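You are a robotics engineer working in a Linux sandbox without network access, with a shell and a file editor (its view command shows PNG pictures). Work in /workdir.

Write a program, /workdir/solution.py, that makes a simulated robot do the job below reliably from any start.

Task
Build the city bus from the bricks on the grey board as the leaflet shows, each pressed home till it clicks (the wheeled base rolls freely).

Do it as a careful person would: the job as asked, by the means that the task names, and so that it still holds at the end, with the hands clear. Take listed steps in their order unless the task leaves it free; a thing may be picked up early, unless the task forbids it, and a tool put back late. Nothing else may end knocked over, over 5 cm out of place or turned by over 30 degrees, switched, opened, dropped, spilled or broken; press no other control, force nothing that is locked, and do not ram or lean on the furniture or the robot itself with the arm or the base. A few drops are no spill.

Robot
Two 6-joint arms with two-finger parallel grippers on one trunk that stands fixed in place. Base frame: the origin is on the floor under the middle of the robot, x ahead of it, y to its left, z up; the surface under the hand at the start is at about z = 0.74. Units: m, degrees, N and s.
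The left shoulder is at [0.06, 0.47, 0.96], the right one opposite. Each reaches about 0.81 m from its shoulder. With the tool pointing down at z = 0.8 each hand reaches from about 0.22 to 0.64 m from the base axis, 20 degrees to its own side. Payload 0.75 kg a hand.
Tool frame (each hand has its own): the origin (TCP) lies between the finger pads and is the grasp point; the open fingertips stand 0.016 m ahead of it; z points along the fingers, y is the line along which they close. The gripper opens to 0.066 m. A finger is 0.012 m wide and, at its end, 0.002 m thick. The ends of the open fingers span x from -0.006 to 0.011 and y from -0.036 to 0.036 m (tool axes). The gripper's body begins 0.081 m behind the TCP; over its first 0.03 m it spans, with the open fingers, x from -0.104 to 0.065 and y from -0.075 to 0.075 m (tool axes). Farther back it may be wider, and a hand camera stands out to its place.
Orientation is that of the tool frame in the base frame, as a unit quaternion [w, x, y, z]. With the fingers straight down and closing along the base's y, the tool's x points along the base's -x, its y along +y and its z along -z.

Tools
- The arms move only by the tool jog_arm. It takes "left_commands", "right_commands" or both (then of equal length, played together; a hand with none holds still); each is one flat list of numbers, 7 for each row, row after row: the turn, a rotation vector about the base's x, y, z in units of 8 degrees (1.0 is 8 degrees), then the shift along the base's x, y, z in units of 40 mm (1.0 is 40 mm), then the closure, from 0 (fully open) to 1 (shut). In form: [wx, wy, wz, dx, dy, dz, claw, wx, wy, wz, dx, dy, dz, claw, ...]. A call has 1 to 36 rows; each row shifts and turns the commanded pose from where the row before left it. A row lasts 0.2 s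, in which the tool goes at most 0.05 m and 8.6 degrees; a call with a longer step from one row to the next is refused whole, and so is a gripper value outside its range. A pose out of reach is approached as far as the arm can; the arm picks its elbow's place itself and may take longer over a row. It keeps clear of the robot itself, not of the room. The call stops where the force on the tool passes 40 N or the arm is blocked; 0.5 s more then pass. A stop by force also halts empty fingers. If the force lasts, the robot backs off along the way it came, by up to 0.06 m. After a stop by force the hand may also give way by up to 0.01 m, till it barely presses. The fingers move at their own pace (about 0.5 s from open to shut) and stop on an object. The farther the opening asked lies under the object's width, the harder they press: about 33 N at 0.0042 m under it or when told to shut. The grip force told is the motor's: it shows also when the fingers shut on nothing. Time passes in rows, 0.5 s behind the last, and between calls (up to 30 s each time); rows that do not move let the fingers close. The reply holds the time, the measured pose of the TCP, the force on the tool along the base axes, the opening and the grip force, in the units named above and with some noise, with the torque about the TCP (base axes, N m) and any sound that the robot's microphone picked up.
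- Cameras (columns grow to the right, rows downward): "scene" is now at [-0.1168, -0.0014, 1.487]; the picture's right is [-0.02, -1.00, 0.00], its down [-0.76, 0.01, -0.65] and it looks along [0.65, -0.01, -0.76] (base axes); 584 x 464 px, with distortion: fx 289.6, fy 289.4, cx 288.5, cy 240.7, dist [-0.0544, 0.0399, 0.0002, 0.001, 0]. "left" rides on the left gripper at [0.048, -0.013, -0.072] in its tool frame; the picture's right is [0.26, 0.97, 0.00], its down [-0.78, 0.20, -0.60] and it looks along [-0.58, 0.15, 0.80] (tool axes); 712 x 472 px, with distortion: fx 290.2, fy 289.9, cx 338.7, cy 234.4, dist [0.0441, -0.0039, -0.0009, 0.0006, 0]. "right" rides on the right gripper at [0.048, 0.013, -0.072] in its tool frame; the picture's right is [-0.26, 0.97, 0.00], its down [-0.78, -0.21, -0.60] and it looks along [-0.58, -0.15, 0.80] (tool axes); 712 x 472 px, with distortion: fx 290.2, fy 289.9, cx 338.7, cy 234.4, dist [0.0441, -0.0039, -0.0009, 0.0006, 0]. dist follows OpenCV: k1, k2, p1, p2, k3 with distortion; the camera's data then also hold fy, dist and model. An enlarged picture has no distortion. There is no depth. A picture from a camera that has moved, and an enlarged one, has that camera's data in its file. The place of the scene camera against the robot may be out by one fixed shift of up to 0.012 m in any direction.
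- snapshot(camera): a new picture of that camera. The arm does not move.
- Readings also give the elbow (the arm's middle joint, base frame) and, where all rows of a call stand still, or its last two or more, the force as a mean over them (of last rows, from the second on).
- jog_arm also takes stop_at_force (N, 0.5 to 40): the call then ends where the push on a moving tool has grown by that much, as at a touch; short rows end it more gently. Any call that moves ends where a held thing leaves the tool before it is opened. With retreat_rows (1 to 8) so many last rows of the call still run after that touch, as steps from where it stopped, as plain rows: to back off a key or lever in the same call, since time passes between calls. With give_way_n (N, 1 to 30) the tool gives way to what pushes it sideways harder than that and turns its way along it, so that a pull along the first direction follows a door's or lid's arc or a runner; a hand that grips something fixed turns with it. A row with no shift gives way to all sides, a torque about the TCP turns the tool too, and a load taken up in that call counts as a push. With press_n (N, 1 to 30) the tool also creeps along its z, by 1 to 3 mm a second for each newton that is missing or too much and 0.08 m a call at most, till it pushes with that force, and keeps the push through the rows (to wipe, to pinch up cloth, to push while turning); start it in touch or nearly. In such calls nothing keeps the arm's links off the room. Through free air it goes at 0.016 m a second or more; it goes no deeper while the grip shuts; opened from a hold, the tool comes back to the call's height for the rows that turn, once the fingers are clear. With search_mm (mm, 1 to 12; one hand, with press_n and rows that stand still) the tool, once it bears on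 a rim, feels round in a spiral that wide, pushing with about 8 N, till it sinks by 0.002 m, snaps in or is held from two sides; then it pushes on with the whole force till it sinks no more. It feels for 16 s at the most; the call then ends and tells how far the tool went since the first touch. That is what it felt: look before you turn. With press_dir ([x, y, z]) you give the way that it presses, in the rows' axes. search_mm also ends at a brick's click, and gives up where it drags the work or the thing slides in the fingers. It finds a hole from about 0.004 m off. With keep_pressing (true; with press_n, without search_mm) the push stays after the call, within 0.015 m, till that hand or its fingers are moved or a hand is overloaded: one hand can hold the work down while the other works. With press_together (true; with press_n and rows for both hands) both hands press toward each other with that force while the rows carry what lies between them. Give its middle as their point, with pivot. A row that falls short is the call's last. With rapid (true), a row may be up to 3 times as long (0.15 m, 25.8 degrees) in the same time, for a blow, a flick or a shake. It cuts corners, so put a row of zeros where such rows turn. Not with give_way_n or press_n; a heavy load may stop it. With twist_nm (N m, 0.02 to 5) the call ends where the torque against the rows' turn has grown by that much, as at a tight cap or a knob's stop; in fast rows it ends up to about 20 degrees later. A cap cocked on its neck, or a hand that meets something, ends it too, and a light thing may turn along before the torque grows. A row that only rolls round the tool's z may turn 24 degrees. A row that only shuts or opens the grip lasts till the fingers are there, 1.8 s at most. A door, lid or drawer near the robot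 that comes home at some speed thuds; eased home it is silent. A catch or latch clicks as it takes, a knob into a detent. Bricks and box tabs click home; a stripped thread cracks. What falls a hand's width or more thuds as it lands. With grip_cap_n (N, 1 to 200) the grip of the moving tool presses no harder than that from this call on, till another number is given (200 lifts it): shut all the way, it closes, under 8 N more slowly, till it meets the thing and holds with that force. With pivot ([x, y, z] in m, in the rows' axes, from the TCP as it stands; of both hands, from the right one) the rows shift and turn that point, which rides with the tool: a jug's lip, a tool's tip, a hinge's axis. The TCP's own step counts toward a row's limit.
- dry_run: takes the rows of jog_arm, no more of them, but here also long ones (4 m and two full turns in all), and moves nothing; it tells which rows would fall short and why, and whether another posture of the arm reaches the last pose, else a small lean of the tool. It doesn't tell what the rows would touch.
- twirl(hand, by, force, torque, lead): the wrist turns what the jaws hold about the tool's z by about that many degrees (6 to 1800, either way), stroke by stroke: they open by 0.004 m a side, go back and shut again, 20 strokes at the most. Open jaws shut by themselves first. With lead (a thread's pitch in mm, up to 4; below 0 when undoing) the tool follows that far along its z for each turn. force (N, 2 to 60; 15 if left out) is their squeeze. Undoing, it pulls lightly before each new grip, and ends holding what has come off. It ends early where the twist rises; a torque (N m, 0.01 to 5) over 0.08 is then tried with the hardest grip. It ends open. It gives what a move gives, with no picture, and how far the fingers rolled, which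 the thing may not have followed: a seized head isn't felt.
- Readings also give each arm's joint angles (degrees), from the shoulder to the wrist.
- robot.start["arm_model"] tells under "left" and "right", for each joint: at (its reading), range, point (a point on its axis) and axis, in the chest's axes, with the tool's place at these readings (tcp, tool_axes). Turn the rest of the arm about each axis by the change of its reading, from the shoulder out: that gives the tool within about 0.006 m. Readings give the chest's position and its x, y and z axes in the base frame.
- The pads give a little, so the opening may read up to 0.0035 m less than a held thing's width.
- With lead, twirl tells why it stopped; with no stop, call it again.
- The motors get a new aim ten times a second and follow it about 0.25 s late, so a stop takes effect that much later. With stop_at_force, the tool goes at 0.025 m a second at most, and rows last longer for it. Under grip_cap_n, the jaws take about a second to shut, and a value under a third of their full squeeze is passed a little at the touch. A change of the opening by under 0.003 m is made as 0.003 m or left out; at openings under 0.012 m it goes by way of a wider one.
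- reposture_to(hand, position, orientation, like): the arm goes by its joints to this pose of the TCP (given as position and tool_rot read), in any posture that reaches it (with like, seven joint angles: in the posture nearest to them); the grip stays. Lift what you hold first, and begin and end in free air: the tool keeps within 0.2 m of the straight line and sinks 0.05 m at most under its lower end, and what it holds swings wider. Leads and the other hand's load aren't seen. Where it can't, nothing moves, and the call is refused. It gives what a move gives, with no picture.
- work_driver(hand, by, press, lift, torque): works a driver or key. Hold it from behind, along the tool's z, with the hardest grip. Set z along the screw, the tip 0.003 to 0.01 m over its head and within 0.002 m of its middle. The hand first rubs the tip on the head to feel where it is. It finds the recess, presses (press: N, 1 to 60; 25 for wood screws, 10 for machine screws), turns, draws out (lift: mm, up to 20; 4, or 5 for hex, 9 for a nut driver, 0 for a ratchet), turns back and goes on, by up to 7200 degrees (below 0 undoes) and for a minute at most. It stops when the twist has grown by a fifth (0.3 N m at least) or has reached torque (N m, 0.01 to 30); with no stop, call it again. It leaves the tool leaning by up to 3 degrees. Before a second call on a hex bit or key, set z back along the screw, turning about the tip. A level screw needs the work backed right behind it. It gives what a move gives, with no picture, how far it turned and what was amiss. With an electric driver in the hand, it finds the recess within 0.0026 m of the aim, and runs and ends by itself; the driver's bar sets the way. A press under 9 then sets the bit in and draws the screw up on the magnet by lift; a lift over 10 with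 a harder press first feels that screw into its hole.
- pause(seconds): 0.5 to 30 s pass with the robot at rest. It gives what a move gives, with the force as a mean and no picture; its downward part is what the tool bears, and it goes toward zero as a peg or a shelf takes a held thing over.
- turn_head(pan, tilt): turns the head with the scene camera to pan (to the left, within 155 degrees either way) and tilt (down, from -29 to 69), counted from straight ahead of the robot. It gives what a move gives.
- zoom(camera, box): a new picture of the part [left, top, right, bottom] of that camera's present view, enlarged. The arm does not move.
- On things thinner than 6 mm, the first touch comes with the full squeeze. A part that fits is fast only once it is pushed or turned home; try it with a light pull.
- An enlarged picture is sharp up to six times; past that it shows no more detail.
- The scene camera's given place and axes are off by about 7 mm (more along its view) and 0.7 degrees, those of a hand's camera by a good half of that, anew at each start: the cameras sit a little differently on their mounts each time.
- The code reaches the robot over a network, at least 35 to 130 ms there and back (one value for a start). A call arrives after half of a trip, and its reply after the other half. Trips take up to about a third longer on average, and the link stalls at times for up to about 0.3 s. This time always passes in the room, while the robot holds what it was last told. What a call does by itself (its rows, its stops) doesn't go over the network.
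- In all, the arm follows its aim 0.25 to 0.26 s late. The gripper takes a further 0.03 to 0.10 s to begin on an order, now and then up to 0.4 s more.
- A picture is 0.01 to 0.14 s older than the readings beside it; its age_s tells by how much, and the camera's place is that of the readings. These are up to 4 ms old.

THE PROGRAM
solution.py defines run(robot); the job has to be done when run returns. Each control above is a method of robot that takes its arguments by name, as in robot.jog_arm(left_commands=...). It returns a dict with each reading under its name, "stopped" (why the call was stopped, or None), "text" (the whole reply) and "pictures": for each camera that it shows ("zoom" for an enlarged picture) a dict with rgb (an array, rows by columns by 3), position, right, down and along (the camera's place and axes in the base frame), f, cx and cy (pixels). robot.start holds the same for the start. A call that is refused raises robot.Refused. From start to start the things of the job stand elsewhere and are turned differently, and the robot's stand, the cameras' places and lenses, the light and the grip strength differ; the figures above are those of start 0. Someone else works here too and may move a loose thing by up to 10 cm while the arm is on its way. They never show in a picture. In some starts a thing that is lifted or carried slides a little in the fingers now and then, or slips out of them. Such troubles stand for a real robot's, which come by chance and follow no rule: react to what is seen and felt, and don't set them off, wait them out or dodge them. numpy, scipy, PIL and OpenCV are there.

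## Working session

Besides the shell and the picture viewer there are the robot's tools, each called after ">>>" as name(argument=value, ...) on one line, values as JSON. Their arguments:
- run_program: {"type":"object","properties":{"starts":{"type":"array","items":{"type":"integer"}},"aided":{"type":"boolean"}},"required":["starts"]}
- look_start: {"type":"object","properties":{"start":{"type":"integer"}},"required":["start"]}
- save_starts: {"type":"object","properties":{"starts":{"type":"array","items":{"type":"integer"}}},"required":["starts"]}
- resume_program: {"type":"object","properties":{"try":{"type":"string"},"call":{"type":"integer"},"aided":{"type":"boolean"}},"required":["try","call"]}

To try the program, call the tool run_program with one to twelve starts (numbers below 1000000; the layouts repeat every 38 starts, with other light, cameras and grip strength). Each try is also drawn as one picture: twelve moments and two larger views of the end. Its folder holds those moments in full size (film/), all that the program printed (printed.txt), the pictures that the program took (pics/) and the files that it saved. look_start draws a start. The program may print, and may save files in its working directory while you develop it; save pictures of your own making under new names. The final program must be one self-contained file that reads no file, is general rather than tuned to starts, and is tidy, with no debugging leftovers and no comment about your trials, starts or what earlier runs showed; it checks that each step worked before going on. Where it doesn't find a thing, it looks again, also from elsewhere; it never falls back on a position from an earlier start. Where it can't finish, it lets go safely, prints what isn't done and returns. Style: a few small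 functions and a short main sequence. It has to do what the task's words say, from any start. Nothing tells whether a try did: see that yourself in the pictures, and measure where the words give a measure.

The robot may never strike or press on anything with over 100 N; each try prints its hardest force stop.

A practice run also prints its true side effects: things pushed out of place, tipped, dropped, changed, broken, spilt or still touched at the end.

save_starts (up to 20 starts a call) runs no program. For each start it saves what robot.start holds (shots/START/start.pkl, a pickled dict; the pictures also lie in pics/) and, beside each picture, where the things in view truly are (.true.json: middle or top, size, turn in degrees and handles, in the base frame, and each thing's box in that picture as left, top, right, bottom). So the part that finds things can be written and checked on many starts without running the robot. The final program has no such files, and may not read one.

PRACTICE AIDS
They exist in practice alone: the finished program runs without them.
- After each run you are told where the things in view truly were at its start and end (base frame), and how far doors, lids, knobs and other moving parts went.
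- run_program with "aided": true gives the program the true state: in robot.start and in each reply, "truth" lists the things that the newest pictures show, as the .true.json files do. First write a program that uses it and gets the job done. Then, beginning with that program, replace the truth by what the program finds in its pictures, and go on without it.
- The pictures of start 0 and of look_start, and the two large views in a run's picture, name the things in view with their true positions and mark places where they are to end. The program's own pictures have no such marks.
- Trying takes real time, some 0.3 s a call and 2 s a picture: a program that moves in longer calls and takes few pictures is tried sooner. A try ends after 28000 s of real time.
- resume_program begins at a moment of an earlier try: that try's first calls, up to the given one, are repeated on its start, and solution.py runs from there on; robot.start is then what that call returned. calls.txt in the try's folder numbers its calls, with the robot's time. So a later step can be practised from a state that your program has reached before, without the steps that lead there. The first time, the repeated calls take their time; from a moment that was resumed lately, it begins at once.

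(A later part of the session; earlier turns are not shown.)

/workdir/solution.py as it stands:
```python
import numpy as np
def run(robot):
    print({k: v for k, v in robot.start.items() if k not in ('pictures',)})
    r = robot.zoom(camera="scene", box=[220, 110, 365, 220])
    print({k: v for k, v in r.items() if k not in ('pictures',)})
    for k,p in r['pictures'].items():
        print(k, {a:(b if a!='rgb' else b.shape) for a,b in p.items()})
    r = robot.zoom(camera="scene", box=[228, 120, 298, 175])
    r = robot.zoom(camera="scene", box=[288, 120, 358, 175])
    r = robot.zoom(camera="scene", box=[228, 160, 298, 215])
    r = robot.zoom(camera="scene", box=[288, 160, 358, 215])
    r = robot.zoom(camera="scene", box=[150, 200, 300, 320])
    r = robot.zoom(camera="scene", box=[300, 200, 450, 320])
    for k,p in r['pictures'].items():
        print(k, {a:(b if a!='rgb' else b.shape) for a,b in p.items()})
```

View /workdir/tmp/a.png

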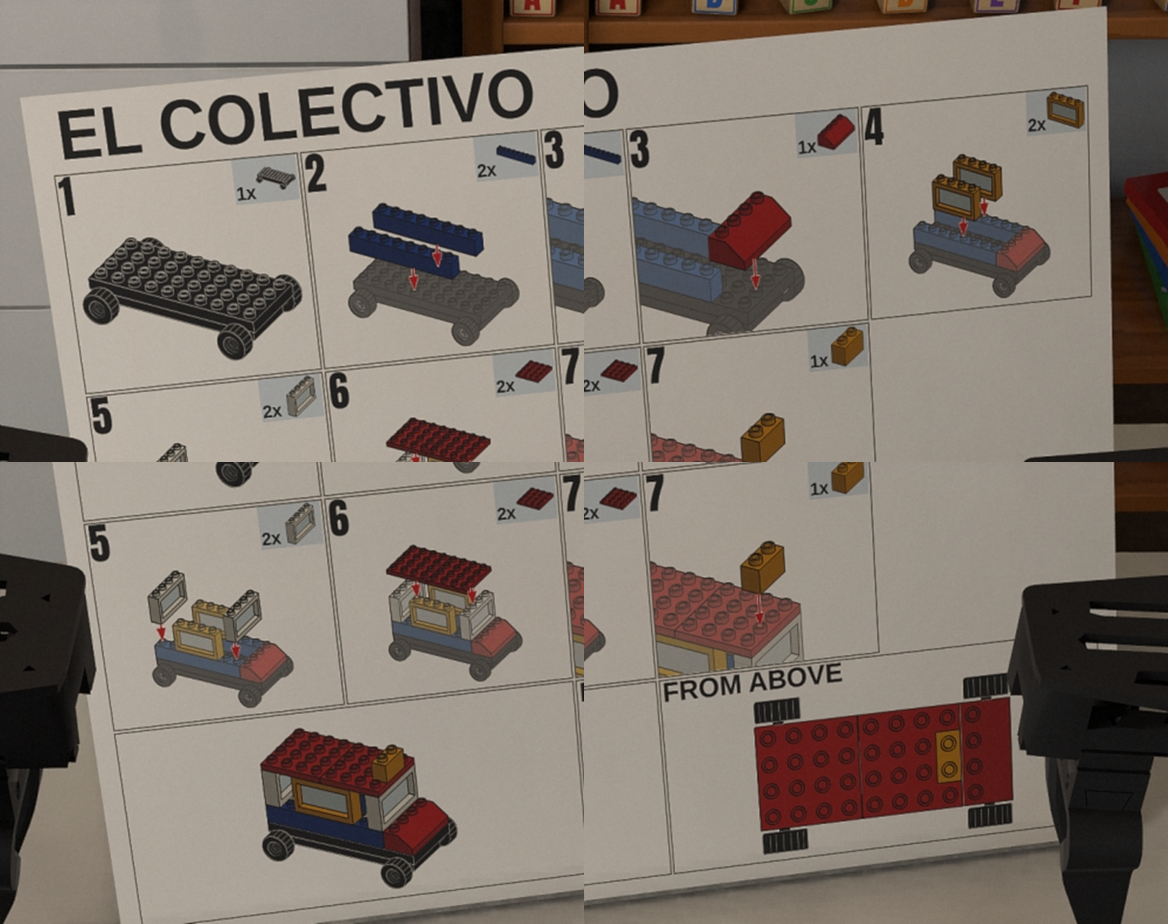

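View /workdir/tmp/b.png

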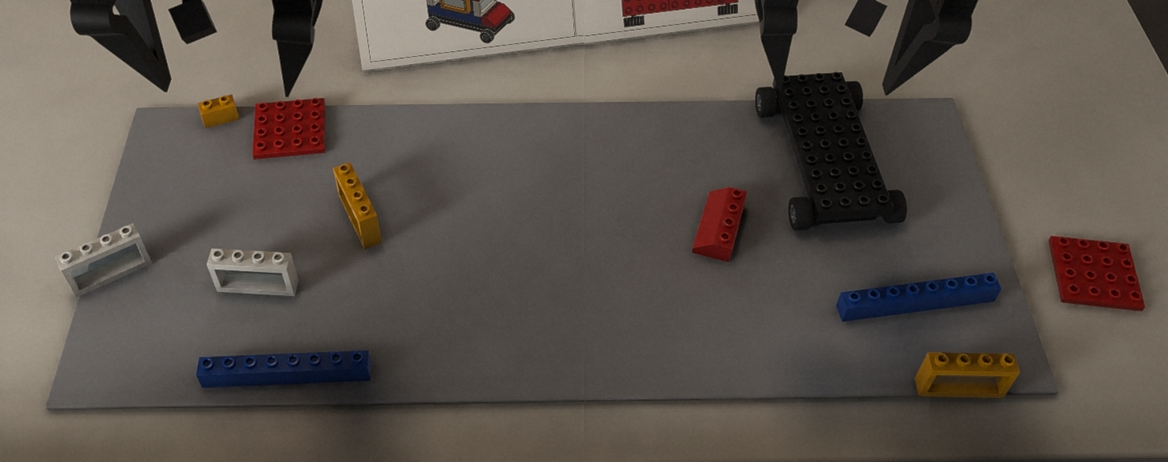

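```bash
cd /workdir; python3 -c "
import cv2, numpy as np, json, pickle
ims=[]
for s in range(20):
    d=pickle.load(open(f'shots/{s}/start.pkl','rb'))
    im=d['pictures']['scene']['rgb'][:,:,::-1][90:350,90:500].copy()
    cv2.putText(im,str(s),(5,20),0,0.7,(0,255,255),2)
    ims.append(im)
    t=json.load(open(f'shots/{s}/pics/000_scene.true.json'))['things']
    print(s, d['left_position'], d['right_position'], d['head pan, tilt'], d['pictures']['scene']['position'], d['chest position'])
    for x in t:
        if x['name']!='toy wheel': print('    ',x['name'],x['centre'],x['size'],x['yaw'],x['tilt'],x['foot_top_z'])
cv2.imwrite('tmp/a.png', np.vstack([np.hstack(ims[i*4:i*4+4]) for i in range(5)]))
"
```

```text
0 [0.3125, 0.1654, 1.0703] [0.3681, -0.1961, 1.0102] [-0.9, 49.8] [-1.168e-01 -1.400e-03  1.487e+00] [-0.0001, -0.0, 0.9601]
     black wheeled base [0.511, -0.263, 0.764] [0.16, 0.09, 0.036] -176.0 0 [0.746, 0.782]
     blue one-by-eight brick [0.361, -0.309, 0.758] [0.128, 0.016, 0.023] 98.0 0 [0.746, 0.769]
     blue one-by-eight brick [0.304, 0.181, 0.758] [0.128, 0.016, 0.023] -88.0 0 [0.746, 0.769]
     red two-by-four sloped brick [0.439, -0.16, 0.758] [0.032, 0.064, 0.023] 71.0 0 [0.746, 0.769]
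     yellow one-by-four window frame [0.285, -0.324, 0.767] [0.064, 0.016, 0.043] 88.0 0 [0.746, 0.789]
     yellow one-by-four window frame [0.454, 0.139, 0.767] [0.064, 0.016, 0.043] -155.0 0 [0.746, 0.789]
     white one-by-four window frame [0.387, 0.216, 0.767] [0.064, 0.016, 0.043] -95.0 0 [0.746, 0.789]
     white one-by-four window frame [0.401, 0.338, 0.767] [0.064, 0.016, 0.043] -59.0 0 [0.746, 0.789]
     red four-by-four building plate [0.558, 0.212, 0.751] [0.064, 0.064, 0.011] 6.0 0 [0.746, 0.757]
     red four-by-four building plate [0.39, -0.466, 0.745] [0.064, 0.064, 0.011] -99.0 0 [0.74, 0.751]
     yellow one-by-two brick [0.574, 0.278, 0.758] [0.032, 0.016, 0.023] 110.0 0 [0.746, 0.769]
     building board [0.435, -0.02, 0.743] [0.76, 0.31, 0.006] -90.0 0 [0.74, 0.746]
1 [0.3883, 0.1501, 0.9733] [0.2634, -0.1189, 1.0691] [3.9, 43.6] [-0.1102  0.0065  1.4972] [0.0001, 0.0, 0.9601]
     black wheeled base [0.548, -0.348, 0.764] [0.16, 0.09, 0.036] -67.0 0 [0.746, 0.782]
     blue one-by-eight brick [0.353, -0.268, 0.758] [0.128, 0.016, 0.023] -90.0 0 [0.746, 0.769]
     blue one-by-eight brick [0.353, 0.176, 0.758] [0.128, 0.016, 0.023] -166.0 0 [0.746, 0.769]
     red two-by-four sloped brick [0.408, -0.238, 0.758] [0.032, 0.064, 0.023] 179.0 0 [0.746, 0.769]
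     yellow one-by-four window frame [0.357, -0.415, 0.767] [0.064, 0.016, 0.043] 103.0 0 [0.746, 0.789]
     yellow one-by-four window frame [0.447, 0.107, 0.767] [0.064, 0.016, 0.043] -133.0 0 [0.746, 0.789]
     white one-by-four window frame [0.435, 0.356, 0.761] [0.064, 0.016, 0.043] 155.0 0 [0.74, 0.783]
     white one-by-four window frame [0.383, 0.28, 0.767] [0.064, 0.016, 0.043] 119.0 0 [0.746, 0.789]
     red four-by-four building plate [0.572, 0.219, 0.751] [0.064, 0.064, 0.011] 174.0 0 [0.746, 0.757]
     red four-by-four building plate [0.429, -0.393, 0.751] [0.064, 0.064, 0.011] -180.0 0 [0.746, 0.757]
     yellow one-by-two brick [0.557, 0.341, 0.752] [0.032, 0.016, 0.023] -61.0 0 [0.74, 0.763]
     building board [0.485, -0.07, 0.743] [0.76, 0.31, 0.006] -90.0 0 [0.74, 0.746]
2 [0.3801, 0.1719, 0.9975] [0.3221, -0.1443, 1.0077] [-9.9, 39.9] [-0.1079 -0.0174  1.5035] [0.0002, -0.0001, 0.9601]
     black wheeled base [0.583, -0.236, 0.764] [0.16, 0.09, 0.036] 85.0 0 [0.746, 0.782]
     blue one-by-eight brick [0.358, -0.219, 0.758] [0.128, 0.016, 0.023] -89.0 0 [0.746, 0.769]
     blue one-by-eight brick [0.35, 0.181, 0.758] [0.128, 0.016, 0.023] -87.0 0 [0.746, 0.769]
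     red two-by-four sloped brick [0.433, -0.189, 0.758] [0.032, 0.064, 0.023] -122.0 0 [0.746, 0.769]
     yellow one-by-four window frame [0.348, -0.471, 0.761] [0.064, 0.016, 0.043] 47.0 0 [0.74, 0.783]
     yellow one-by-four window frame [0.566, 0.144, 0.767] [0.064, 0.016, 0.043] -14.0 0 [0.746, 0.789]
     white one-by-four window frame [0.406, 0.338, 0.767] [0.064, 0.016, 0.043] -77.0 0 [0.746, 0.789]
     white one-by-four window frame [0.607, 0.326, 0.767] [0.064, 0.016, 0.043] -90.0 0 [0.746, 0.789]
     red four-by-four building plate [0.484, 0.223, 0.751] [0.064, 0.064, 0.011] -17.0 0 [0.746, 0.757]
     red four-by-four building plate [0.477, -0.322, 0.751] [0.064, 0.064, 0.011] 79.0 0 [0.746, 0.757]
     yellow one-by-two brick [0.348, 0.315, 0.758] [0.032, 0.016, 0.023] -58.0 0 [0.746, 0.769]
     building board [0.485, -0.017, 0.743] [0.76, 0.31, 0.006] -89.0 0 [0.74, 0.746]
3 [0.3257, 0.1372, 1.0585] [0.3333, -0.115, 1.0377] [-5.0, 55.7] [-0.1246 -0.0072  1.478 ] [-0.0001, -0.0, 0.96]
     black wheeled base [0.531, -0.285, 0.764] [0.16, 0.09, 0.036] -89.0 0 [0.746, 0.782]
     blue one-by-eight brick [0.353, -0.268, 0.758] [0.128, 0.016, 0.023] -90.0 0 [0.746, 0.769]
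     blue one-by-eight brick [0.44, 0.328, 0.756] [0.128, 0.016, 0.023] 100.0 4 [0.74, 0.773]
     red two-by-four sloped brick [0.408, -0.238, 0.758] [0.032, 0.064, 0.023] 179.0 0 [0.746, 0.769]
     yellow one-by-four window frame [0.334, -0.428, 0.767] [0.064, 0.016, 0.043] 175.0 0 [0.746, 0.789]
     yellow one-by-four window frame [0.51, 0.1, 0.767] [0.064, 0.016, 0.043] 5.0 0 [0.746, 0.789]
     white one-by-four window frame [0.619, 0.217, 0.767] [0.064, 0.016, 0.043] -151.0 0 [0.746, 0.789]
     white one-by-four window frame [0.451, 0.211, 0.767] [0.064, 0.016, 0.043] -70.0 0 [0.746, 0.789]
     red four-by-four building plate [0.546, 0.333, 0.749] [0.064, 0.064, 0.011] 33.0 5 [0.74, 0.759]
     red four-by-four building plate [0.426, -0.379, 0.751] [0.064, 0.064, 0.011] 55.0 0 [0.746, 0.757]
     yellow one-by-two brick [0.346, 0.251, 0.758] [0.032, 0.016, 0.023] -127.0 0 [0.746, 0.769]
     building board [0.485, -0.07, 0.743] [0.76, 0.31, 0.006] -90.0 0 [0.74, 0.746]
4 [0.3188, 0.1528, 1.0418] [0.3144, -0.1612, 1.0975] [-13.2, 57.5] [-0.1288 -0.0184  1.4756] [-0.0001, -0.0001, 0.96]
     black wheeled base [0.599, -0.34, 0.764] [0.16, 0.09, 0.036] -87.0 0 [0.746, 0.782]
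     blue one-by-eight brick [0.451, -0.518, 0.752] [0.128, 0.016, 0.023] 152.0 0 [0.74, 0.763]
     blue one-by-eight brick [0.382, 0.364, 0.752] [0.128, 0.016, 0.023] 169.0 0 [0.74, 0.763]
     red two-by-four sloped brick [0.418, -0.227, 0.758] [0.032, 0.064, 0.023] 180.0 0 [0.746, 0.769]
     yellow one-by-four window frame [0.348, -0.363, 0.767] [0.064, 0.016, 0.043] 42.0 0 [0.746, 0.789]
     yellow one-by-four window frame [0.437, 0.119, 0.767] [0.064, 0.016, 0.043] -152.0 0 [0.746, 0.789]
     white one-by-four window frame [0.537, 0.191, 0.767] [0.064, 0.016, 0.043] 160.0 0 [0.746, 0.789]
     white one-by-four window frame [0.605, 0.262, 0.767] [0.064, 0.016, 0.043] 19.0 0 [0.746, 0.789]
     red four-by-four building plate [0.51, 0.32, 0.751] [0.064, 0.064, 0.011] -103.0 0 [0.746, 0.757]
     red four-by-four building plate [0.433, -0.353, 0.751] [0.064, 0.064, 0.011] 150.0 0 [0.746, 0.757]
     yellow one-by-two brick [0.437, 0.212, 0.758] [0.032, 0.016, 0.023] 133.0 0 [0.746, 0.769]
     building board [0.491, -0.057, 0.743] [0.76, 0.31, 0.006] -89.0 0 [0.74, 0.746]
5 [0.339, 0.0975, 0.994] [0.2976, -0.1906, 1.0916] [1.9, 53.5] [-0.1214  0.0027  1.4813] [0.0001, -0.0001, 0.9599]
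     black wheeled base [0.581, -0.309, 0.764] [0.16, 0.09, 0.036] 116.0 0 [0.746, 0.782]
     blue one-by-eight brick [0.321, -0.261, 0.757] [0.128, 0.016, 0.023] -65.0 8 [0.74, 0.773]
     blue one-by-eight brick [0.354, 0.131, 0.758] [0.128, 0.016, 0.023] -88.0 0 [0.746, 0.769]
     red two-by-four sloped brick [0.408, -0.238, 0.758] [0.032, 0.064, 0.023] 179.0 0 [0.746, 0.769]
     yellow one-by-four window frame [0.408, -0.448, 0.767] [0.064, 0.016, 0.043] 26.0 0 [0.746, 0.789]
     yellow one-by-four window frame [0.4, 0.1, 0.767] [0.064, 0.016, 0.043] -90.0 0 [0.746, 0.789]
     white one-by-four window frame [0.485, 0.167, 0.767] [0.064, 0.016, 0.043] -65.0 0 [0.746, 0.789]
     white one-by-four window frame [0.333, 0.242, 0.767] [0.064, 0.016, 0.043] 16.0 0 [0.746, 0.789]
     red four-by-four building plate [0.61, 0.219, 0.751] [0.064, 0.064, 0.011] -3.0 0 [0.746, 0.757]
     red four-by-four building plate [0.432, -0.376, 0.751] [0.064, 0.064, 0.011] 79.0 0 [0.746, 0.757]
     yellow one-by-two brick [0.385, 0.292, 0.758] [0.032, 0.016, 0.023] 91.0 0 [0.746, 0.769]
     building board [0.485, -0.07, 0.743] [0.76, 0.31, 0.006] -90.0 0 [0.74, 0.746]
6 [0.2702, 0.1032, 1.0782] [0.3316, -0.1177, 1.0108] [8.2, 52.6] [-0.1211  0.0123  1.4827] [0.0001, -0.0, 0.9599]
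     black wheeled base [0.643, -0.27, 0.764] [0.16, 0.09, 0.036] -93.0 0 [0.746, 0.782]
     blue one-by-eight brick [0.397, -0.356, 0.758] [0.128, 0.016, 0.023] -177.0 0 [0.746, 0.769]
     blue one-by-eight brick [0.429, 0.4, 0.752] [0.128, 0.016, 0.023] -18.0 0 [0.74, 0.763]
     red two-by-four sloped brick [0.448, -0.192, 0.758] [0.032, 0.064, 0.023] 179.0 0 [0.746, 0.769]
     yellow one-by-four window frame [0.455, -0.442, 0.748] [0.064, 0.016, 0.043] -150.0 90 [0.74, 0.756]
     yellow one-by-four window frame [0.498, 0.129, 0.767] [0.064, 0.016, 0.043] 12.0 0 [0.746, 0.789]
     white one-by-four window frame [0.635, 0.237, 0.767] [0.064, 0.016, 0.043] -87.0 0 [0.746, 0.789]
     white one-by-four window frame [0.483, 0.28, 0.767] [0.064, 0.016, 0.043] -30.0 0 [0.746, 0.789]
     red four-by-four building plate [0.393, 0.226, 0.751] [0.064, 0.064, 0.011] -2.0 0 [0.746, 0.757]
     red four-by-four building plate [0.461, -0.286, 0.751] [0.064, 0.064, 0.011] -87.0 0 [0.746, 0.757]
     yellow one-by-two brick [0.568, 0.201, 0.758] [0.032, 0.016, 0.023] -122.0 0 [0.746, 0.769]
     building board [0.523, -0.023, 0.743] [0.76, 0.31, 0.006] -90.0 0 [0.74, 0.746]
7 [0.3507, 0.2273, 1.0115] [0.3332, -0.1143, 1.0363] [-6.3, 41.2] [-0.1083 -0.011   1.5012] [-0.0001, 0.0, 0.96]
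     black wheeled base [0.541, -0.204, 0.764] [0.16, 0.09, 0.036] 45.0 0 [0.746, 0.782]
     blue one-by-eight brick [0.359, -0.238, 0.758] [0.128, 0.016, 0.023] 22.0 0 [0.746, 0.769]
     blue one-by-eight brick [0.35, 0.238, 0.758] [0.128, 0.016, 0.023] -89.0 0 [0.746, 0.769]
     red two-by-four sloped brick [0.401, -0.131, 0.758] [0.032, 0.064, 0.023] 178.0 0 [0.746, 0.769]
     yellow one-by-four window frame [0.307, -0.317, 0.765] [0.064, 0.016, 0.043] 41.0 8 [0.74, 0.791]
     yellow one-by-four window frame [0.445, 0.206, 0.767] [0.064, 0.016, 0.043] 129.0 0 [0.746, 0.789]
     white one-by-four window frame [0.356, 0.37, 0.767] [0.064, 0.016, 0.043] 150.0 0 [0.746, 0.789]
     white one-by-four window frame [0.598, 0.379, 0.767] [0.064, 0.016, 0.043] 15.0 0 [0.746, 0.789]
     red four-by-four building plate [0.481, 0.352, 0.751] [0.064, 0.064, 0.011] -137.0 0 [0.746, 0.757]
     red four-by-four building plate [0.416, -0.341, 0.751] [0.064, 0.064, 0.011] 177.0 0 [0.746, 0.757]
     yellow one-by-two brick [0.542, 0.244, 0.758] [0.032, 0.016, 0.023] 77.0 0 [0.746, 0.769]
     building board [0.479, 0.036, 0.743] [0.76, 0.31, 0.006] -90.0 0 [0.74, 0.746]
8 [0.3411, 0.0903, 1.0326] [0.3049, -0.1779, 1.0673] [-1.5, 48.1] [-0.1149 -0.0024  1.4896] [-0.0, 0.0001, 0.96]
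     black wheeled base [0.527, -0.419, 0.764] [0.16, 0.09, 0.036] -128.0 0 [0.746, 0.782]
     blue one-by-eight brick [0.303, -0.318, 0.758] [0.128, 0.016, 0.023] -90.0 0 [0.746, 0.769]
     blue one-by-eight brick [0.458, 0.084, 0.758] [0.128, 0.016, 0.023] 101.0 0 [0.746, 0.769]
     red two-by-four sloped brick [0.373, -0.286, 0.758] [0.032, 0.064, 0.023] 43.0 0 [0.746, 0.769]
     yellow one-by-four window frame [0.374, -0.382, 0.767] [0.064, 0.016, 0.043] 154.0 0 [0.746, 0.789]
     yellow one-by-four window frame [0.404, 0.034, 0.767] [0.064, 0.016, 0.043] -71.0 0 [0.746, 0.789]
     white one-by-four window frame [0.331, 0.312, 0.761] [0.064, 0.016, 0.043] 32.0 0 [0.74, 0.783]
     white one-by-four window frame [0.419, 0.295, 0.761] [0.064, 0.016, 0.043] -65.0 0 [0.74, 0.783]
     red four-by-four building plate [0.498, 0.256, 0.751] [0.064, 0.064, 0.011] -79.0 0 [0.746, 0.757]
     red four-by-four building plate [0.368, -0.518, 0.749] [0.064, 0.064, 0.011] -86.0 7 [0.74, 0.758]
     yellow one-by-two brick [0.533, 0.121, 0.758] [0.032, 0.016, 0.023] -75.0 0 [0.746, 0.769]
     building board [0.435, -0.12, 0.743] [0.76, 0.31, 0.006] -90.0 0 [0.74, 0.746]
9 [0.2661, 0.1126, 1.0841] [0.3306, -0.1219, 1.0259] [-8.1, 52.3] [-0.1207 -0.0122  1.4832] [0.0003, -0.0001, 0.9601]
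     black wheeled base [0.508, -0.297, 0.764] [0.16, 0.09, 0.036] -172.0 0 [0.746, 0.782]
     blue one-by-eight brick [0.49, -0.397, 0.758] [0.128, 0.016, 0.023] -8.0 0 [0.746, 0.769]
     blue one-by-eight brick [0.406, 0.26, 0.758] [0.128, 0.016, 0.023] -93.0 0 [0.746, 0.769]
     red two-by-four sloped brick [0.382, -0.244, 0.758] [0.032, 0.064, 0.023] 154.0 0 [0.746, 0.769]
     yellow one-by-four window frame [0.378, -0.404, 0.767] [0.064, 0.016, 0.043] 11.0 0 [0.746, 0.789]
     yellow one-by-four window frame [0.469, 0.075, 0.767] [0.064, 0.016, 0.043] -57.0 0 [0.746, 0.789]
     white one-by-four window frame [0.523, 0.36, 0.761] [0.064, 0.016, 0.043] -109.0 0 [0.74, 0.783]
     white one-by-four window frame [0.292, 0.341, 0.761] [0.064, 0.016, 0.043] -27.0 0 [0.74, 0.783]
     red four-by-four building plate [0.505, 0.168, 0.751] [0.064, 0.064, 0.011] 138.0 0 [0.746, 0.757]
     red four-by-four building plate [0.28, -0.272, 0.751] [0.064, 0.064, 0.011] 75.0 8 [0.74, 0.761]
     yellow one-by-two brick [0.291, 0.24, 0.758] [0.032, 0.016, 0.023] 157.0 0 [0.746, 0.769]
     building board [0.439, -0.07, 0.743] [0.76, 0.31, 0.006] -90.0 0 [0.74, 0.746]
10 [0.2694, 0.1046, 1.0632] [0.3388, -0.0968, 0.9731] [4.0, 53.8] [-0.122   0.0059  1.4808] [0.0001, -0.0, 0.9601]
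     black wheeled base [0.623, -0.239, 0.764] [0.16, 0.09, 0.036] -3.0 0 [0.746, 0.782]
     blue one-by-eight brick [0.402, -0.296, 0.758] [0.128, 0.016, 0.023] -33.0 0 [0.746, 0.769]
     blue one-by-eight brick [0.494, 0.187, 0.758] [0.128, 0.016, 0.023] -90.0 0 [0.746, 0.769]
     red two-by-four sloped brick [0.458, -0.188, 0.758] [0.032, 0.064, 0.023] 179.0 0 [0.746, 0.769]
     yellow one-by-four window frame [0.541, -0.35, 0.767] [0.064, 0.016, 0.043] -16.0 0 [0.746, 0.789]
     yellow one-by-four window frame [0.45, 0.15, 0.767] [0.064, 0.016, 0.043] -90.0 0 [0.746, 0.789]
     white one-by-four window frame [0.607, 0.249, 0.767] [0.064, 0.016, 0.043] -168.0 0 [0.746, 0.789]
     white one-by-four window frame [0.612, 0.329, 0.767] [0.064, 0.016, 0.043] -149.0 0 [0.746, 0.789]
     red four-by-four building plate [0.374, 0.203, 0.751] [0.064, 0.064, 0.011] -70.0 8 [0.74, 0.761]
     red four-by-four building plate [0.446, -0.413, 0.75] [0.064, 0.064, 0.011] -148.0 6 [0.74, 0.76]
     yellow one-by-two brick [0.376, 0.357, 0.757] [0.032, 0.016, 0.023] -175.0 21 [0.74, 0.774]
     building board [0.535, -0.02, 0.743] [0.76, 0.31, 0.006] -90.0 0 [0.74, 0.746]
11 [0.4415, 0.3212, 1.032] [0.287, -0.0268, 1.0375] [1.7, 56.3] [-0.1251  0.0024  1.4772] [0.0, 0.0001, 0.96]
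     black wheeled base [0.563, -0.204, 0.764] [0.16, 0.09, 0.036] 91.0 0 [0.746, 0.782]
     blue one-by-eight brick [0.408, -0.211, 0.758] [0.128, 0.016, 0.023] -9.0 0 [0.746, 0.769]
     blue one-by-eight brick [0.338, 0.456, 0.752] [0.128, 0.016, 0.023] 36.0 0 [0.74, 0.763]
     red two-by-four sloped brick [0.412, -0.136, 0.758] [0.032, 0.064, 0.023] -180.0 0 [0.746, 0.769]
     yellow one-by-four window frame [0.41, -0.334, 0.767] [0.064, 0.016, 0.043] -163.0 0 [0.746, 0.789]
     yellow one-by-four window frame [0.498, 0.186, 0.767] [0.064, 0.016, 0.043] 7.0 0 [0.746, 0.789]
     white one-by-four window frame [0.549, 0.41, 0.767] [0.064, 0.016, 0.043] -167.0 0 [0.746, 0.789]
     white one-by-four window frame [0.591, 0.294, 0.767] [0.064, 0.016, 0.043] 38.0 0 [0.746, 0.789]
     red four-by-four building plate [0.479, 0.314, 0.751] [0.064, 0.064, 0.011] 80.0 0 [0.746, 0.757]
     red four-by-four building plate [0.328, -0.289, 0.75] [0.064, 0.064, 0.011] 96.0 8 [0.74, 0.76]
     yellow one-by-two brick [0.425, 0.433, 0.748] [0.032, 0.016, 0.023] 154.0 90 [0.74, 0.756]
     building board [0.484, 0.034, 0.743] [0.76, 0.31, 0.006] -88.0 0 [0.74, 0.746]
12 [0.3265, 0.1337, 1.0317] [0.2624, -0.1213, 1.0835] [1.0, 46.4] [-0.1129  0.0016  1.4925] [-0.0, 0.0002, 0.9599]
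     black wheeled base [0.569, -0.316, 0.764] [0.16, 0.09, 0.036] -50.0 0 [0.746, 0.782]
     blue one-by-eight brick [0.35, -0.27, 0.758] [0.128, 0.016, 0.023] -92.0 0 [0.746, 0.769]
     blue one-by-eight brick [0.327, 0.304, 0.748] [0.128, 0.016, 0.023] -106.0 90 [0.74, 0.756]
     red two-by-four sloped brick [0.406, -0.241, 0.758] [0.032, 0.064, 0.023] 177.0 0 [0.746, 0.769]
     yellow one-by-four window frame [0.435, -0.352, 0.767] [0.064, 0.016, 0.043] 171.0 0 [0.746, 0.789]
     yellow one-by-four window frame [0.492, 0.069, 0.767] [0.064, 0.016, 0.043] 162.0 0 [0.746, 0.789]
     white one-by-four window frame [0.372, 0.133, 0.767] [0.064, 0.016, 0.043] 177.0 0 [0.746, 0.789]
     white one-by-four window frame [0.479, 0.165, 0.767] [0.064, 0.016, 0.043] 143.0 0 [0.746, 0.789]
     red four-by-four building plate [0.543, 0.291, 0.751] [0.064, 0.064, 0.011] 19.0 0 [0.746, 0.757]
     red four-by-four building plate [0.417, -0.424, 0.751] [0.064, 0.064, 0.011] 165.0 0 [0.746, 0.757]
     yellow one-by-two brick [0.448, 0.268, 0.758] [0.032, 0.016, 0.023] 7.0 0 [0.746, 0.769]
     building board [0.488, -0.076, 0.743] [0.76, 0.31, 0.006] -92.0 0 [0.74, 0.746]
13 [0.3474, 0.0571, 0.9724] [0.2921, -0.1993, 1.1021] [-14.1, 57.6] [-0.1293 -0.0196  1.4753] [0.0, -0.0001, 0.96]
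     black wheeled base [0.478, -0.406, 0.764] [0.16, 0.09, 0.036] -107.0 0 [0.746, 0.782]
     blue one-by-eight brick [0.307, -0.312, 0.758] [0.128, 0.016, 0.023] -90.0 0 [0.746, 0.769]
     blue one-by-eight brick [0.552, 0.148, 0.758] [0.128, 0.016, 0.023] 142.0 0 [0.746, 0.769]
     red two-by-four sloped brick [0.362, -0.281, 0.758] [0.032, 0.064, 0.023] 179.0 0 [0.746, 0.769]
     yellow one-by-four window frame [0.295, -0.428, 0.767] [0.064, 0.016, 0.043] 10.0 0 [0.746, 0.789]
     yellow one-by-four window frame [0.435, 0.029, 0.767] [0.064, 0.016, 0.043] -37.0 0 [0.746, 0.789]
     white one-by-four window frame [0.281, 0.117, 0.767] [0.064, 0.016, 0.043] 66.0 0 [0.746, 0.789]
     white one-by-four window frame [0.39, 0.31, 0.761] [0.064, 0.016, 0.043] 77.0 0 [0.74, 0.783]
     red four-by-four building plate [0.468, 0.257, 0.751] [0.064, 0.064, 0.011] -94.0 0 [0.746, 0.757]
     red four-by-four building plate [0.316, -0.524, 0.749] [0.064, 0.064, 0.011] -111.0 5 [0.74, 0.757]
     yellow one-by-two brick [0.384, 0.154, 0.758] [0.032, 0.016, 0.023] 94.0 0 [0.746, 0.769]
     building board [0.437, -0.112, 0.743] [0.76, 0.31, 0.006] -89.0 0 [0.74, 0.746]
14 [0.3408, 0.0896, 1.0393] [0.3576, -0.215, 1.0587] [-7.8, 57.6] [-0.1275 -0.0109  1.4754] [0.0, -0.0001, 0.9599]
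     black wheeled base [0.556, -0.289, 0.764] [0.16, 0.09, 0.036] -19.0 0 [0.746, 0.782]
     blue one-by-eight brick [0.353, -0.268, 0.758] [0.128, 0.016, 0.023] -90.0 0 [0.746, 0.769]
     blue one-by-eight brick [0.354, 0.131, 0.758] [0.128, 0.016, 0.023] -88.0 0 [0.746, 0.769]
     red two-by-four sloped brick [0.408, -0.238, 0.758] [0.032, 0.064, 0.023] 179.0 0 [0.746, 0.769]
     yellow one-by-four window frame [0.485, -0.43, 0.767] [0.064, 0.016, 0.043] 73.0 0 [0.746, 0.789]
     yellow one-by-four window frame [0.568, 0.083, 0.767] [0.064, 0.016, 0.043] -16.0 0 [0.746, 0.789]
     white one-by-four window frame [0.465, 0.306, 0.767] [0.064, 0.016, 0.043] 57.0 0 [0.746, 0.789]
     white one-by-four window frame [0.389, 0.24, 0.767] [0.064, 0.016, 0.043] -164.0 0 [0.746, 0.789]
     red four-by-four building plate [0.559, 0.164, 0.751] [0.064, 0.064, 0.011] -123.0 0 [0.746, 0.757]
     red four-by-four building plate [0.352, -0.396, 0.751] [0.064, 0.064, 0.011] -21.0 0 [0.746, 0.757]
     yellow one-by-two brick [0.465, 0.169, 0.758] [0.032, 0.016, 0.023] 45.0 0 [0.746, 0.769]
     building board [0.485, -0.07, 0.743] [0.76, 0.31, 0.006] -90.0 0 [0.74, 0.746]
15 [0.3213, 0.1468, 1.021] [0.3803, -0.1692, 0.9743] [-2.3, 50.7] [-0.1179 -0.0036  1.4856] [-0.0, 0.0002, 0.96]
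     black wheeled base [0.506, -0.255, 0.764] [0.16, 0.09, 0.036] 116.0 0 [0.746, 0.782]
     blue one-by-eight brick [0.267, -0.328, 0.752] [0.128, 0.016, 0.023] -91.0 0 [0.74, 0.763]
     blue one-by-eight brick [0.304, 0.181, 0.758] [0.128, 0.016, 0.023] -88.0 0 [0.746, 0.769]
     red two-by-four sloped brick [0.365, -0.171, 0.758] [0.032, 0.064, 0.023] 130.0 0 [0.746, 0.769]
     yellow one-by-four window frame [0.348, -0.377, 0.767] [0.064, 0.016, 0.043] 24.0 0 [0.746, 0.789]
     yellow one-by-four window frame [0.46, 0.154, 0.767] [0.064, 0.016, 0.043] 125.0 0 [0.746, 0.789]
     white one-by-four window frame [0.568, 0.212, 0.767] [0.064, 0.016, 0.043] -141.0 0 [0.746, 0.789]
     white one-by-four window frame [0.318, 0.406, 0.761] [0.064, 0.016, 0.043] -17.0 0 [0.74, 0.783]
     red four-by-four building plate [0.555, 0.301, 0.751] [0.064, 0.064, 0.011] 115.0 0 [0.746, 0.757]
     red four-by-four building plate [0.381, -0.279, 0.751] [0.064, 0.064, 0.011] -92.0 0 [0.746, 0.757]
     yellow one-by-two brick [0.46, 0.395, 0.752] [0.032, 0.016, 0.023] 109.0 0 [0.74, 0.763]
     building board [0.435, -0.02, 0.743] [0.76, 0.31, 0.006] -90.0 0 [0.74, 0.746]
16 [0.3731, 0.1878, 1.0109] [0.3306, -0.1214, 1.026] [2.0, 52.9] [-0.1207  0.003   1.4821] [0.0001, 0.0001, 0.9601]
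     black wheeled base [0.57, -0.31, 0.764] [0.16, 0.09, 0.036] -145.0 0 [0.746, 0.782]
     blue one-by-eight brick [0.353, -0.268, 0.758] [0.128, 0.016, 0.023] -90.0 0 [0.746, 0.769]
     blue one-by-eight brick [0.338, 0.294, 0.758] [0.128, 0.016, 0.023] 39.0 0 [0.746, 0.769]
     red two-by-four sloped brick [0.413, -0.21, 0.758] [0.032, 0.064, 0.023] -14.0 0 [0.746, 0.769]
     yellow one-by-four window frame [0.384, -0.414, 0.767] [0.064, 0.016, 0.043] 102.0 0 [0.746, 0.789]
     yellow one-by-four window frame [0.505, 0.092, 0.767] [0.064, 0.016, 0.043] -16.0 0 [0.746, 0.789]
     white one-by-four window frame [0.511, 0.149, 0.767] [0.064, 0.016, 0.043] -6.0 0 [0.746, 0.789]
     white one-by-four window frame [0.616, 0.21, 0.767] [0.064, 0.016, 0.043] 9.0 0 [0.746, 0.789]
     red four-by-four building plate [0.466, 0.277, 0.751] [0.064, 0.064, 0.011] -31.0 0 [0.746, 0.757]
     red four-by-four building plate [0.319, -0.423, 0.75] [0.064, 0.064, 0.011] -3.0 8 [0.74, 0.759]
     yellow one-by-two brick [0.512, 0.195, 0.758] [0.032, 0.016, 0.023] -132.0 0 [0.746, 0.769]
     building board [0.485, -0.07, 0.743] [0.76, 0.31, 0.006] -90.0 0 [0.74, 0.746]
17 [0.3568, 0.2861, 0.9947] [0.2832, -0.0504, 1.0558] [6.3, 40.5] [-0.1076  0.0108  1.5024] [-0.0002, 0.0, 0.9601]
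     black wheeled base [0.631, -0.189, 0.764] [0.16, 0.09, 0.036] 79.0 0 [0.746, 0.782]
     blue one-by-eight brick [0.39, -0.168, 0.758] [0.128, 0.016, 0.023] -90.0 0 [0.746, 0.769]
     blue one-by-eight brick [0.387, 0.28, 0.758] [0.128, 0.016, 0.023] -173.0 0 [0.746, 0.769]
     red two-by-four sloped brick [0.483, -0.134, 0.758] [0.032, 0.064, 0.023] -12.0 0 [0.746, 0.769]
     yellow one-by-four window frame [0.456, -0.331, 0.767] [0.064, 0.016, 0.043] -178.0 0 [0.746, 0.789]
     yellow one-by-four window frame [0.541, 0.207, 0.767] [0.064, 0.016, 0.043] 160.0 0 [0.746, 0.789]
     white one-by-four window frame [0.402, 0.459, 0.761] [0.064, 0.016, 0.043] -5.0 0 [0.74, 0.783]
     white one-by-four window frame [0.523, 0.285, 0.767] [0.064, 0.016, 0.043] 145.0 0 [0.746, 0.789]
     red four-by-four building plate [0.496, 0.455, 0.745] [0.064, 0.064, 0.011] 94.0 0 [0.74, 0.751]
     red four-by-four building plate [0.52, -0.252, 0.751] [0.064, 0.064, 0.011] -180.0 0 [0.746, 0.757]
     yellow one-by-two brick [0.593, 0.388, 0.758] [0.032, 0.016, 0.023] -50.0 0 [0.746, 0.769]
     building board [0.522, 0.03, 0.743] [0.76, 0.31, 0.006] -90.0 0 [0.74, 0.746]
18 [0.3624, 0.2078, 1.0383] [0.3906, -0.1442, 0.9727] [-0.8, 47.6] [-1.1430e-01 -1.3000e-03  1.4904e+00] [0.0001, -0.0, 0.9599]
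     black wheeled base [0.443, -0.428, 0.761] [0.16, 0.09, 0.036] 32.0 3 [0.739, 0.783]
     blue one-by-eight brick [0.4, -0.218, 0.758] [0.128, 0.016, 0.023] -90.0 0 [0.746, 0.769]
     blue one-by-eight brick [0.548, 0.238, 0.758] [0.128, 0.016, 0.023] -83.0 0 [0.746, 0.769]
     red two-by-four sloped brick [0.609, -0.162, 0.758] [0.032, 0.064, 0.023] -165.0 0 [0.746, 0.769]
     yellow one-by-four window frame [0.39, -0.315, 0.767] [0.064, 0.016, 0.043] -158.0 0 [0.746, 0.789]
     yellow one-by-four window frame [0.584, 0.129, 0.767] [0.064, 0.016, 0.043] -141.0 0 [0.746, 0.789]
     white one-by-four window frame [0.406, 0.316, 0.767] [0.064, 0.016, 0.043] 148.0 0 [0.746, 0.789]
     white one-by-four window frame [0.638, 0.226, 0.767] [0.064, 0.016, 0.043] -92.0 0 [0.746, 0.789]
     red four-by-four building plate [0.663, 0.33, 0.751] [0.064, 0.064, 0.011] -20.0 0 [0.746, 0.757]
     red four-by-four building plate [0.516, -0.288, 0.751] [0.064, 0.064, 0.011] -82.0 0 [0.746, 0.757]
     yellow one-by-two brick [0.521, 0.383, 0.748] [0.032, 0.016, 0.023] 39.0 90 [0.74, 0.756]
     building board [0.533, -0.02, 0.743] [0.76, 0.31, 0.006] -90.0 0 [0.74, 0.746]
19 [0.3563, 0.2986, 1.0] [0.2844, -0.0457, 1.0402] [10.2, 55.9] [-0.1259  0.0145  1.4778] [0.0001, 0.0, 0.9599]
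     black wheeled base [0.497, -0.234, 0.764] [0.16, 0.09, 0.036] 175.0 0 [0.746, 0.782]
     blue one-by-eight brick [0.385, -0.35, 0.758] [0.128, 0.016, 0.023] 160.0 0 [0.746, 0.769]
     blue one-by-eight brick [0.345, 0.334, 0.758] [0.128, 0.016, 0.023] -15.0 0 [0.746, 0.769]
     red two-by-four sloped brick [0.408, -0.119, 0.758] [0.032, 0.064, 0.023] 111.0 0 [0.746, 0.769]
     yellow one-by-four window frame [0.292, -0.205, 0.767] [0.064, 0.016, 0.043] 87.0 0 [0.746, 0.789]
     yellow one-by-four window frame [0.493, 0.178, 0.767] [0.064, 0.016, 0.043] -70.0 0 [0.746, 0.789]
     white one-by-four window frame [0.319, 0.465, 0.761] [0.064, 0.016, 0.043] 132.0 0 [0.74, 0.783]
     white one-by-four window frame [0.405, 0.247, 0.767] [0.064, 0.016, 0.043] -78.0 0 [0.746, 0.789]
     red four-by-four building plate [0.55, 0.284, 0.751] [0.064, 0.064, 0.011] 30.0 0 [0.746, 0.757]
     red four-by-four building plate [0.357, -0.248, 0.751] [0.064, 0.064, 0.011] 127.0 0 [0.746, 0.757]
     yellow one-by-two brick [0.269, 0.278, 0.748] [0.032, 0.016, 0.023] -87.0 90 [0.74, 0.756]
     building board [0.429, 0.027, 0.743] [0.76, 0.31, 0.006] -92.0 0 [0.74, 0.746]
```

View /workdir/tmp/a.png

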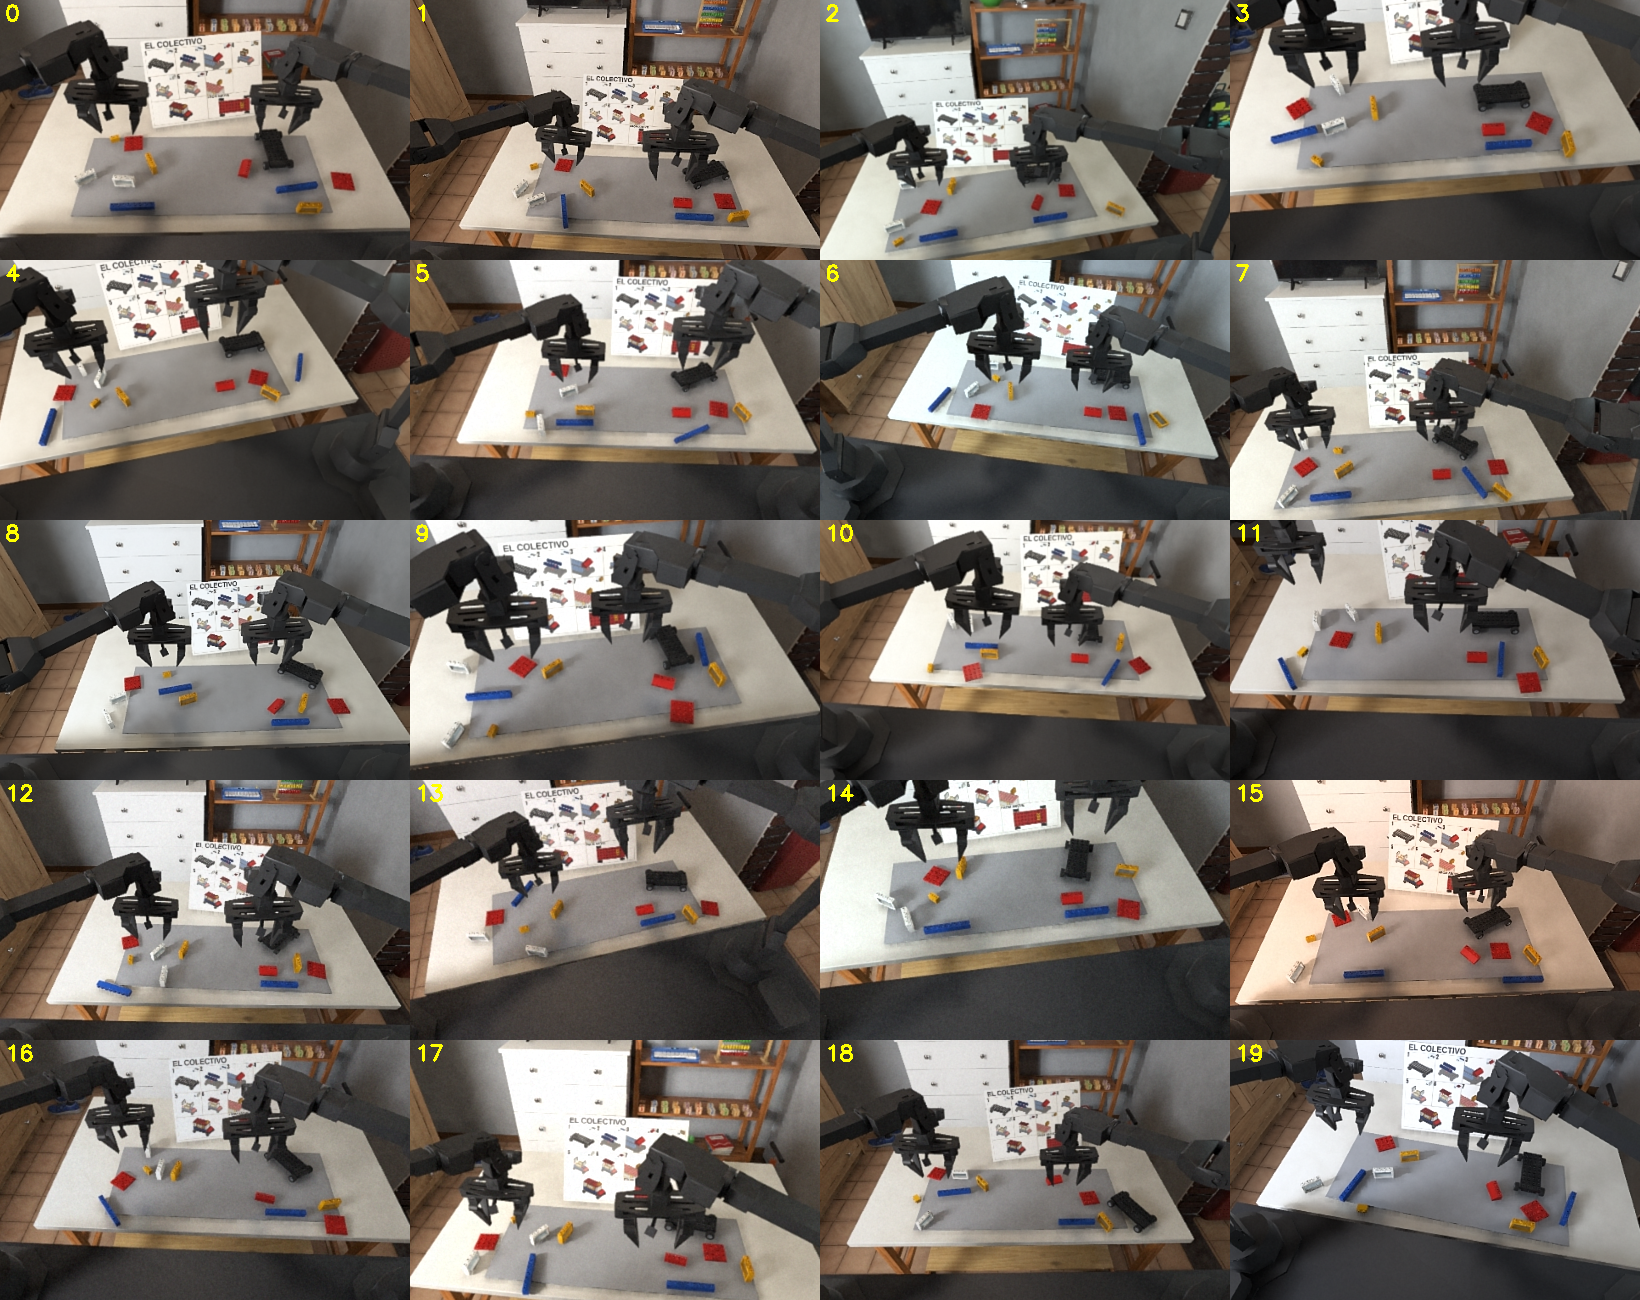

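```bash
cd /workdir; mkdir -p exp; cat > exp/e1.py <<'EOF'
import numpy as np, time, pickle
from scipy.spatial.transform import Rotation as Rot
np.set_printoptions(precision=4, suppress=True, linewidth=200)
def pose(r, h):
    q = r[h+'_tool_rot']
    return np.array(r[h+'_position']), Rot.from_quat([q[1],q[2],q[3],q[0]])
DOWN = Rot.from_matrix(np.diag([-1.,1,-1]))
def run(robot):
    def jog(h, rows, tag='', **kw):
        t0=time.time()
        r = robot.jog_arm(**{h+'_commands': [float(v) for row in rows for v in row]}, **kw)
        p,R = pose(r,h)
        print(tag, 't',r['t'], p, np.degrees((R*DOWN.inv()).as_rotvec()).round(2), r[h+'_wrist_force'], r[h+'_width'], r[h+'_joint angles'], r['stopped'], list(r['pictures']), round(time.time()-t0,2))
        return r
    r = jog('right', [[0]*7]*2, 'zero'); print(r['text'])
    jog('right', [[0]*7]*2, 'zero')
    jog('right', [[0]*7]*2, 'zero')
    p,R = pose(robot.start,'right')
    d = (np.array([0.50,-0.26,0.84])-p)/0.04/8
    r = jog('right', [[0,0,0,*d,0]]*8, 'go')
    jog('right', [[0]*7]*2, 'zero')
    jog('right', [[0]*7]*2, 'zero')
    t0=time.time(); s=robot.snapshot(camera='right'); print(s['text'], time.time()-t0)
    t0=time.time(); s=robot.zoom(camera='right', box=[178,60,534,296]); print(s['text'], time.time()-t0)
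    t0=time.time(); s=robot.zoom(camera='right', box=[0,0,712,472]); print(s['text'], time.time()-t0)
    for ax in range(3):
        for sg in (1,-1):
            for i in range(10):
                row=[0]*7; row[3+ax]=sg*0.025
                jog('right',[row],f'ax{ax} {sg}')
    for c in (0.25,0.5,0.75,1.0):
        jog('right', [[0]*6+[c]], 'claw')
        robot.snapshot(camera='right')
    robot.zoom(camera='scene', box=[320,150,430,250])
    jog('right', [[0]*6+[0]], 'claw')
    robot.zoom(camera='scene', box=[320,150,430,250])
    print(robot.dry_run(right_commands=[0,0,0,0,7,0,0, 0,0,0,0,1,0,0])['text'])
    r=robot.turn_head(pan=0, tilt=52); print(r['text'], list(r['pictures']))
EOF
cp exp/e1.py solution.py
```

```text
(no output)
```

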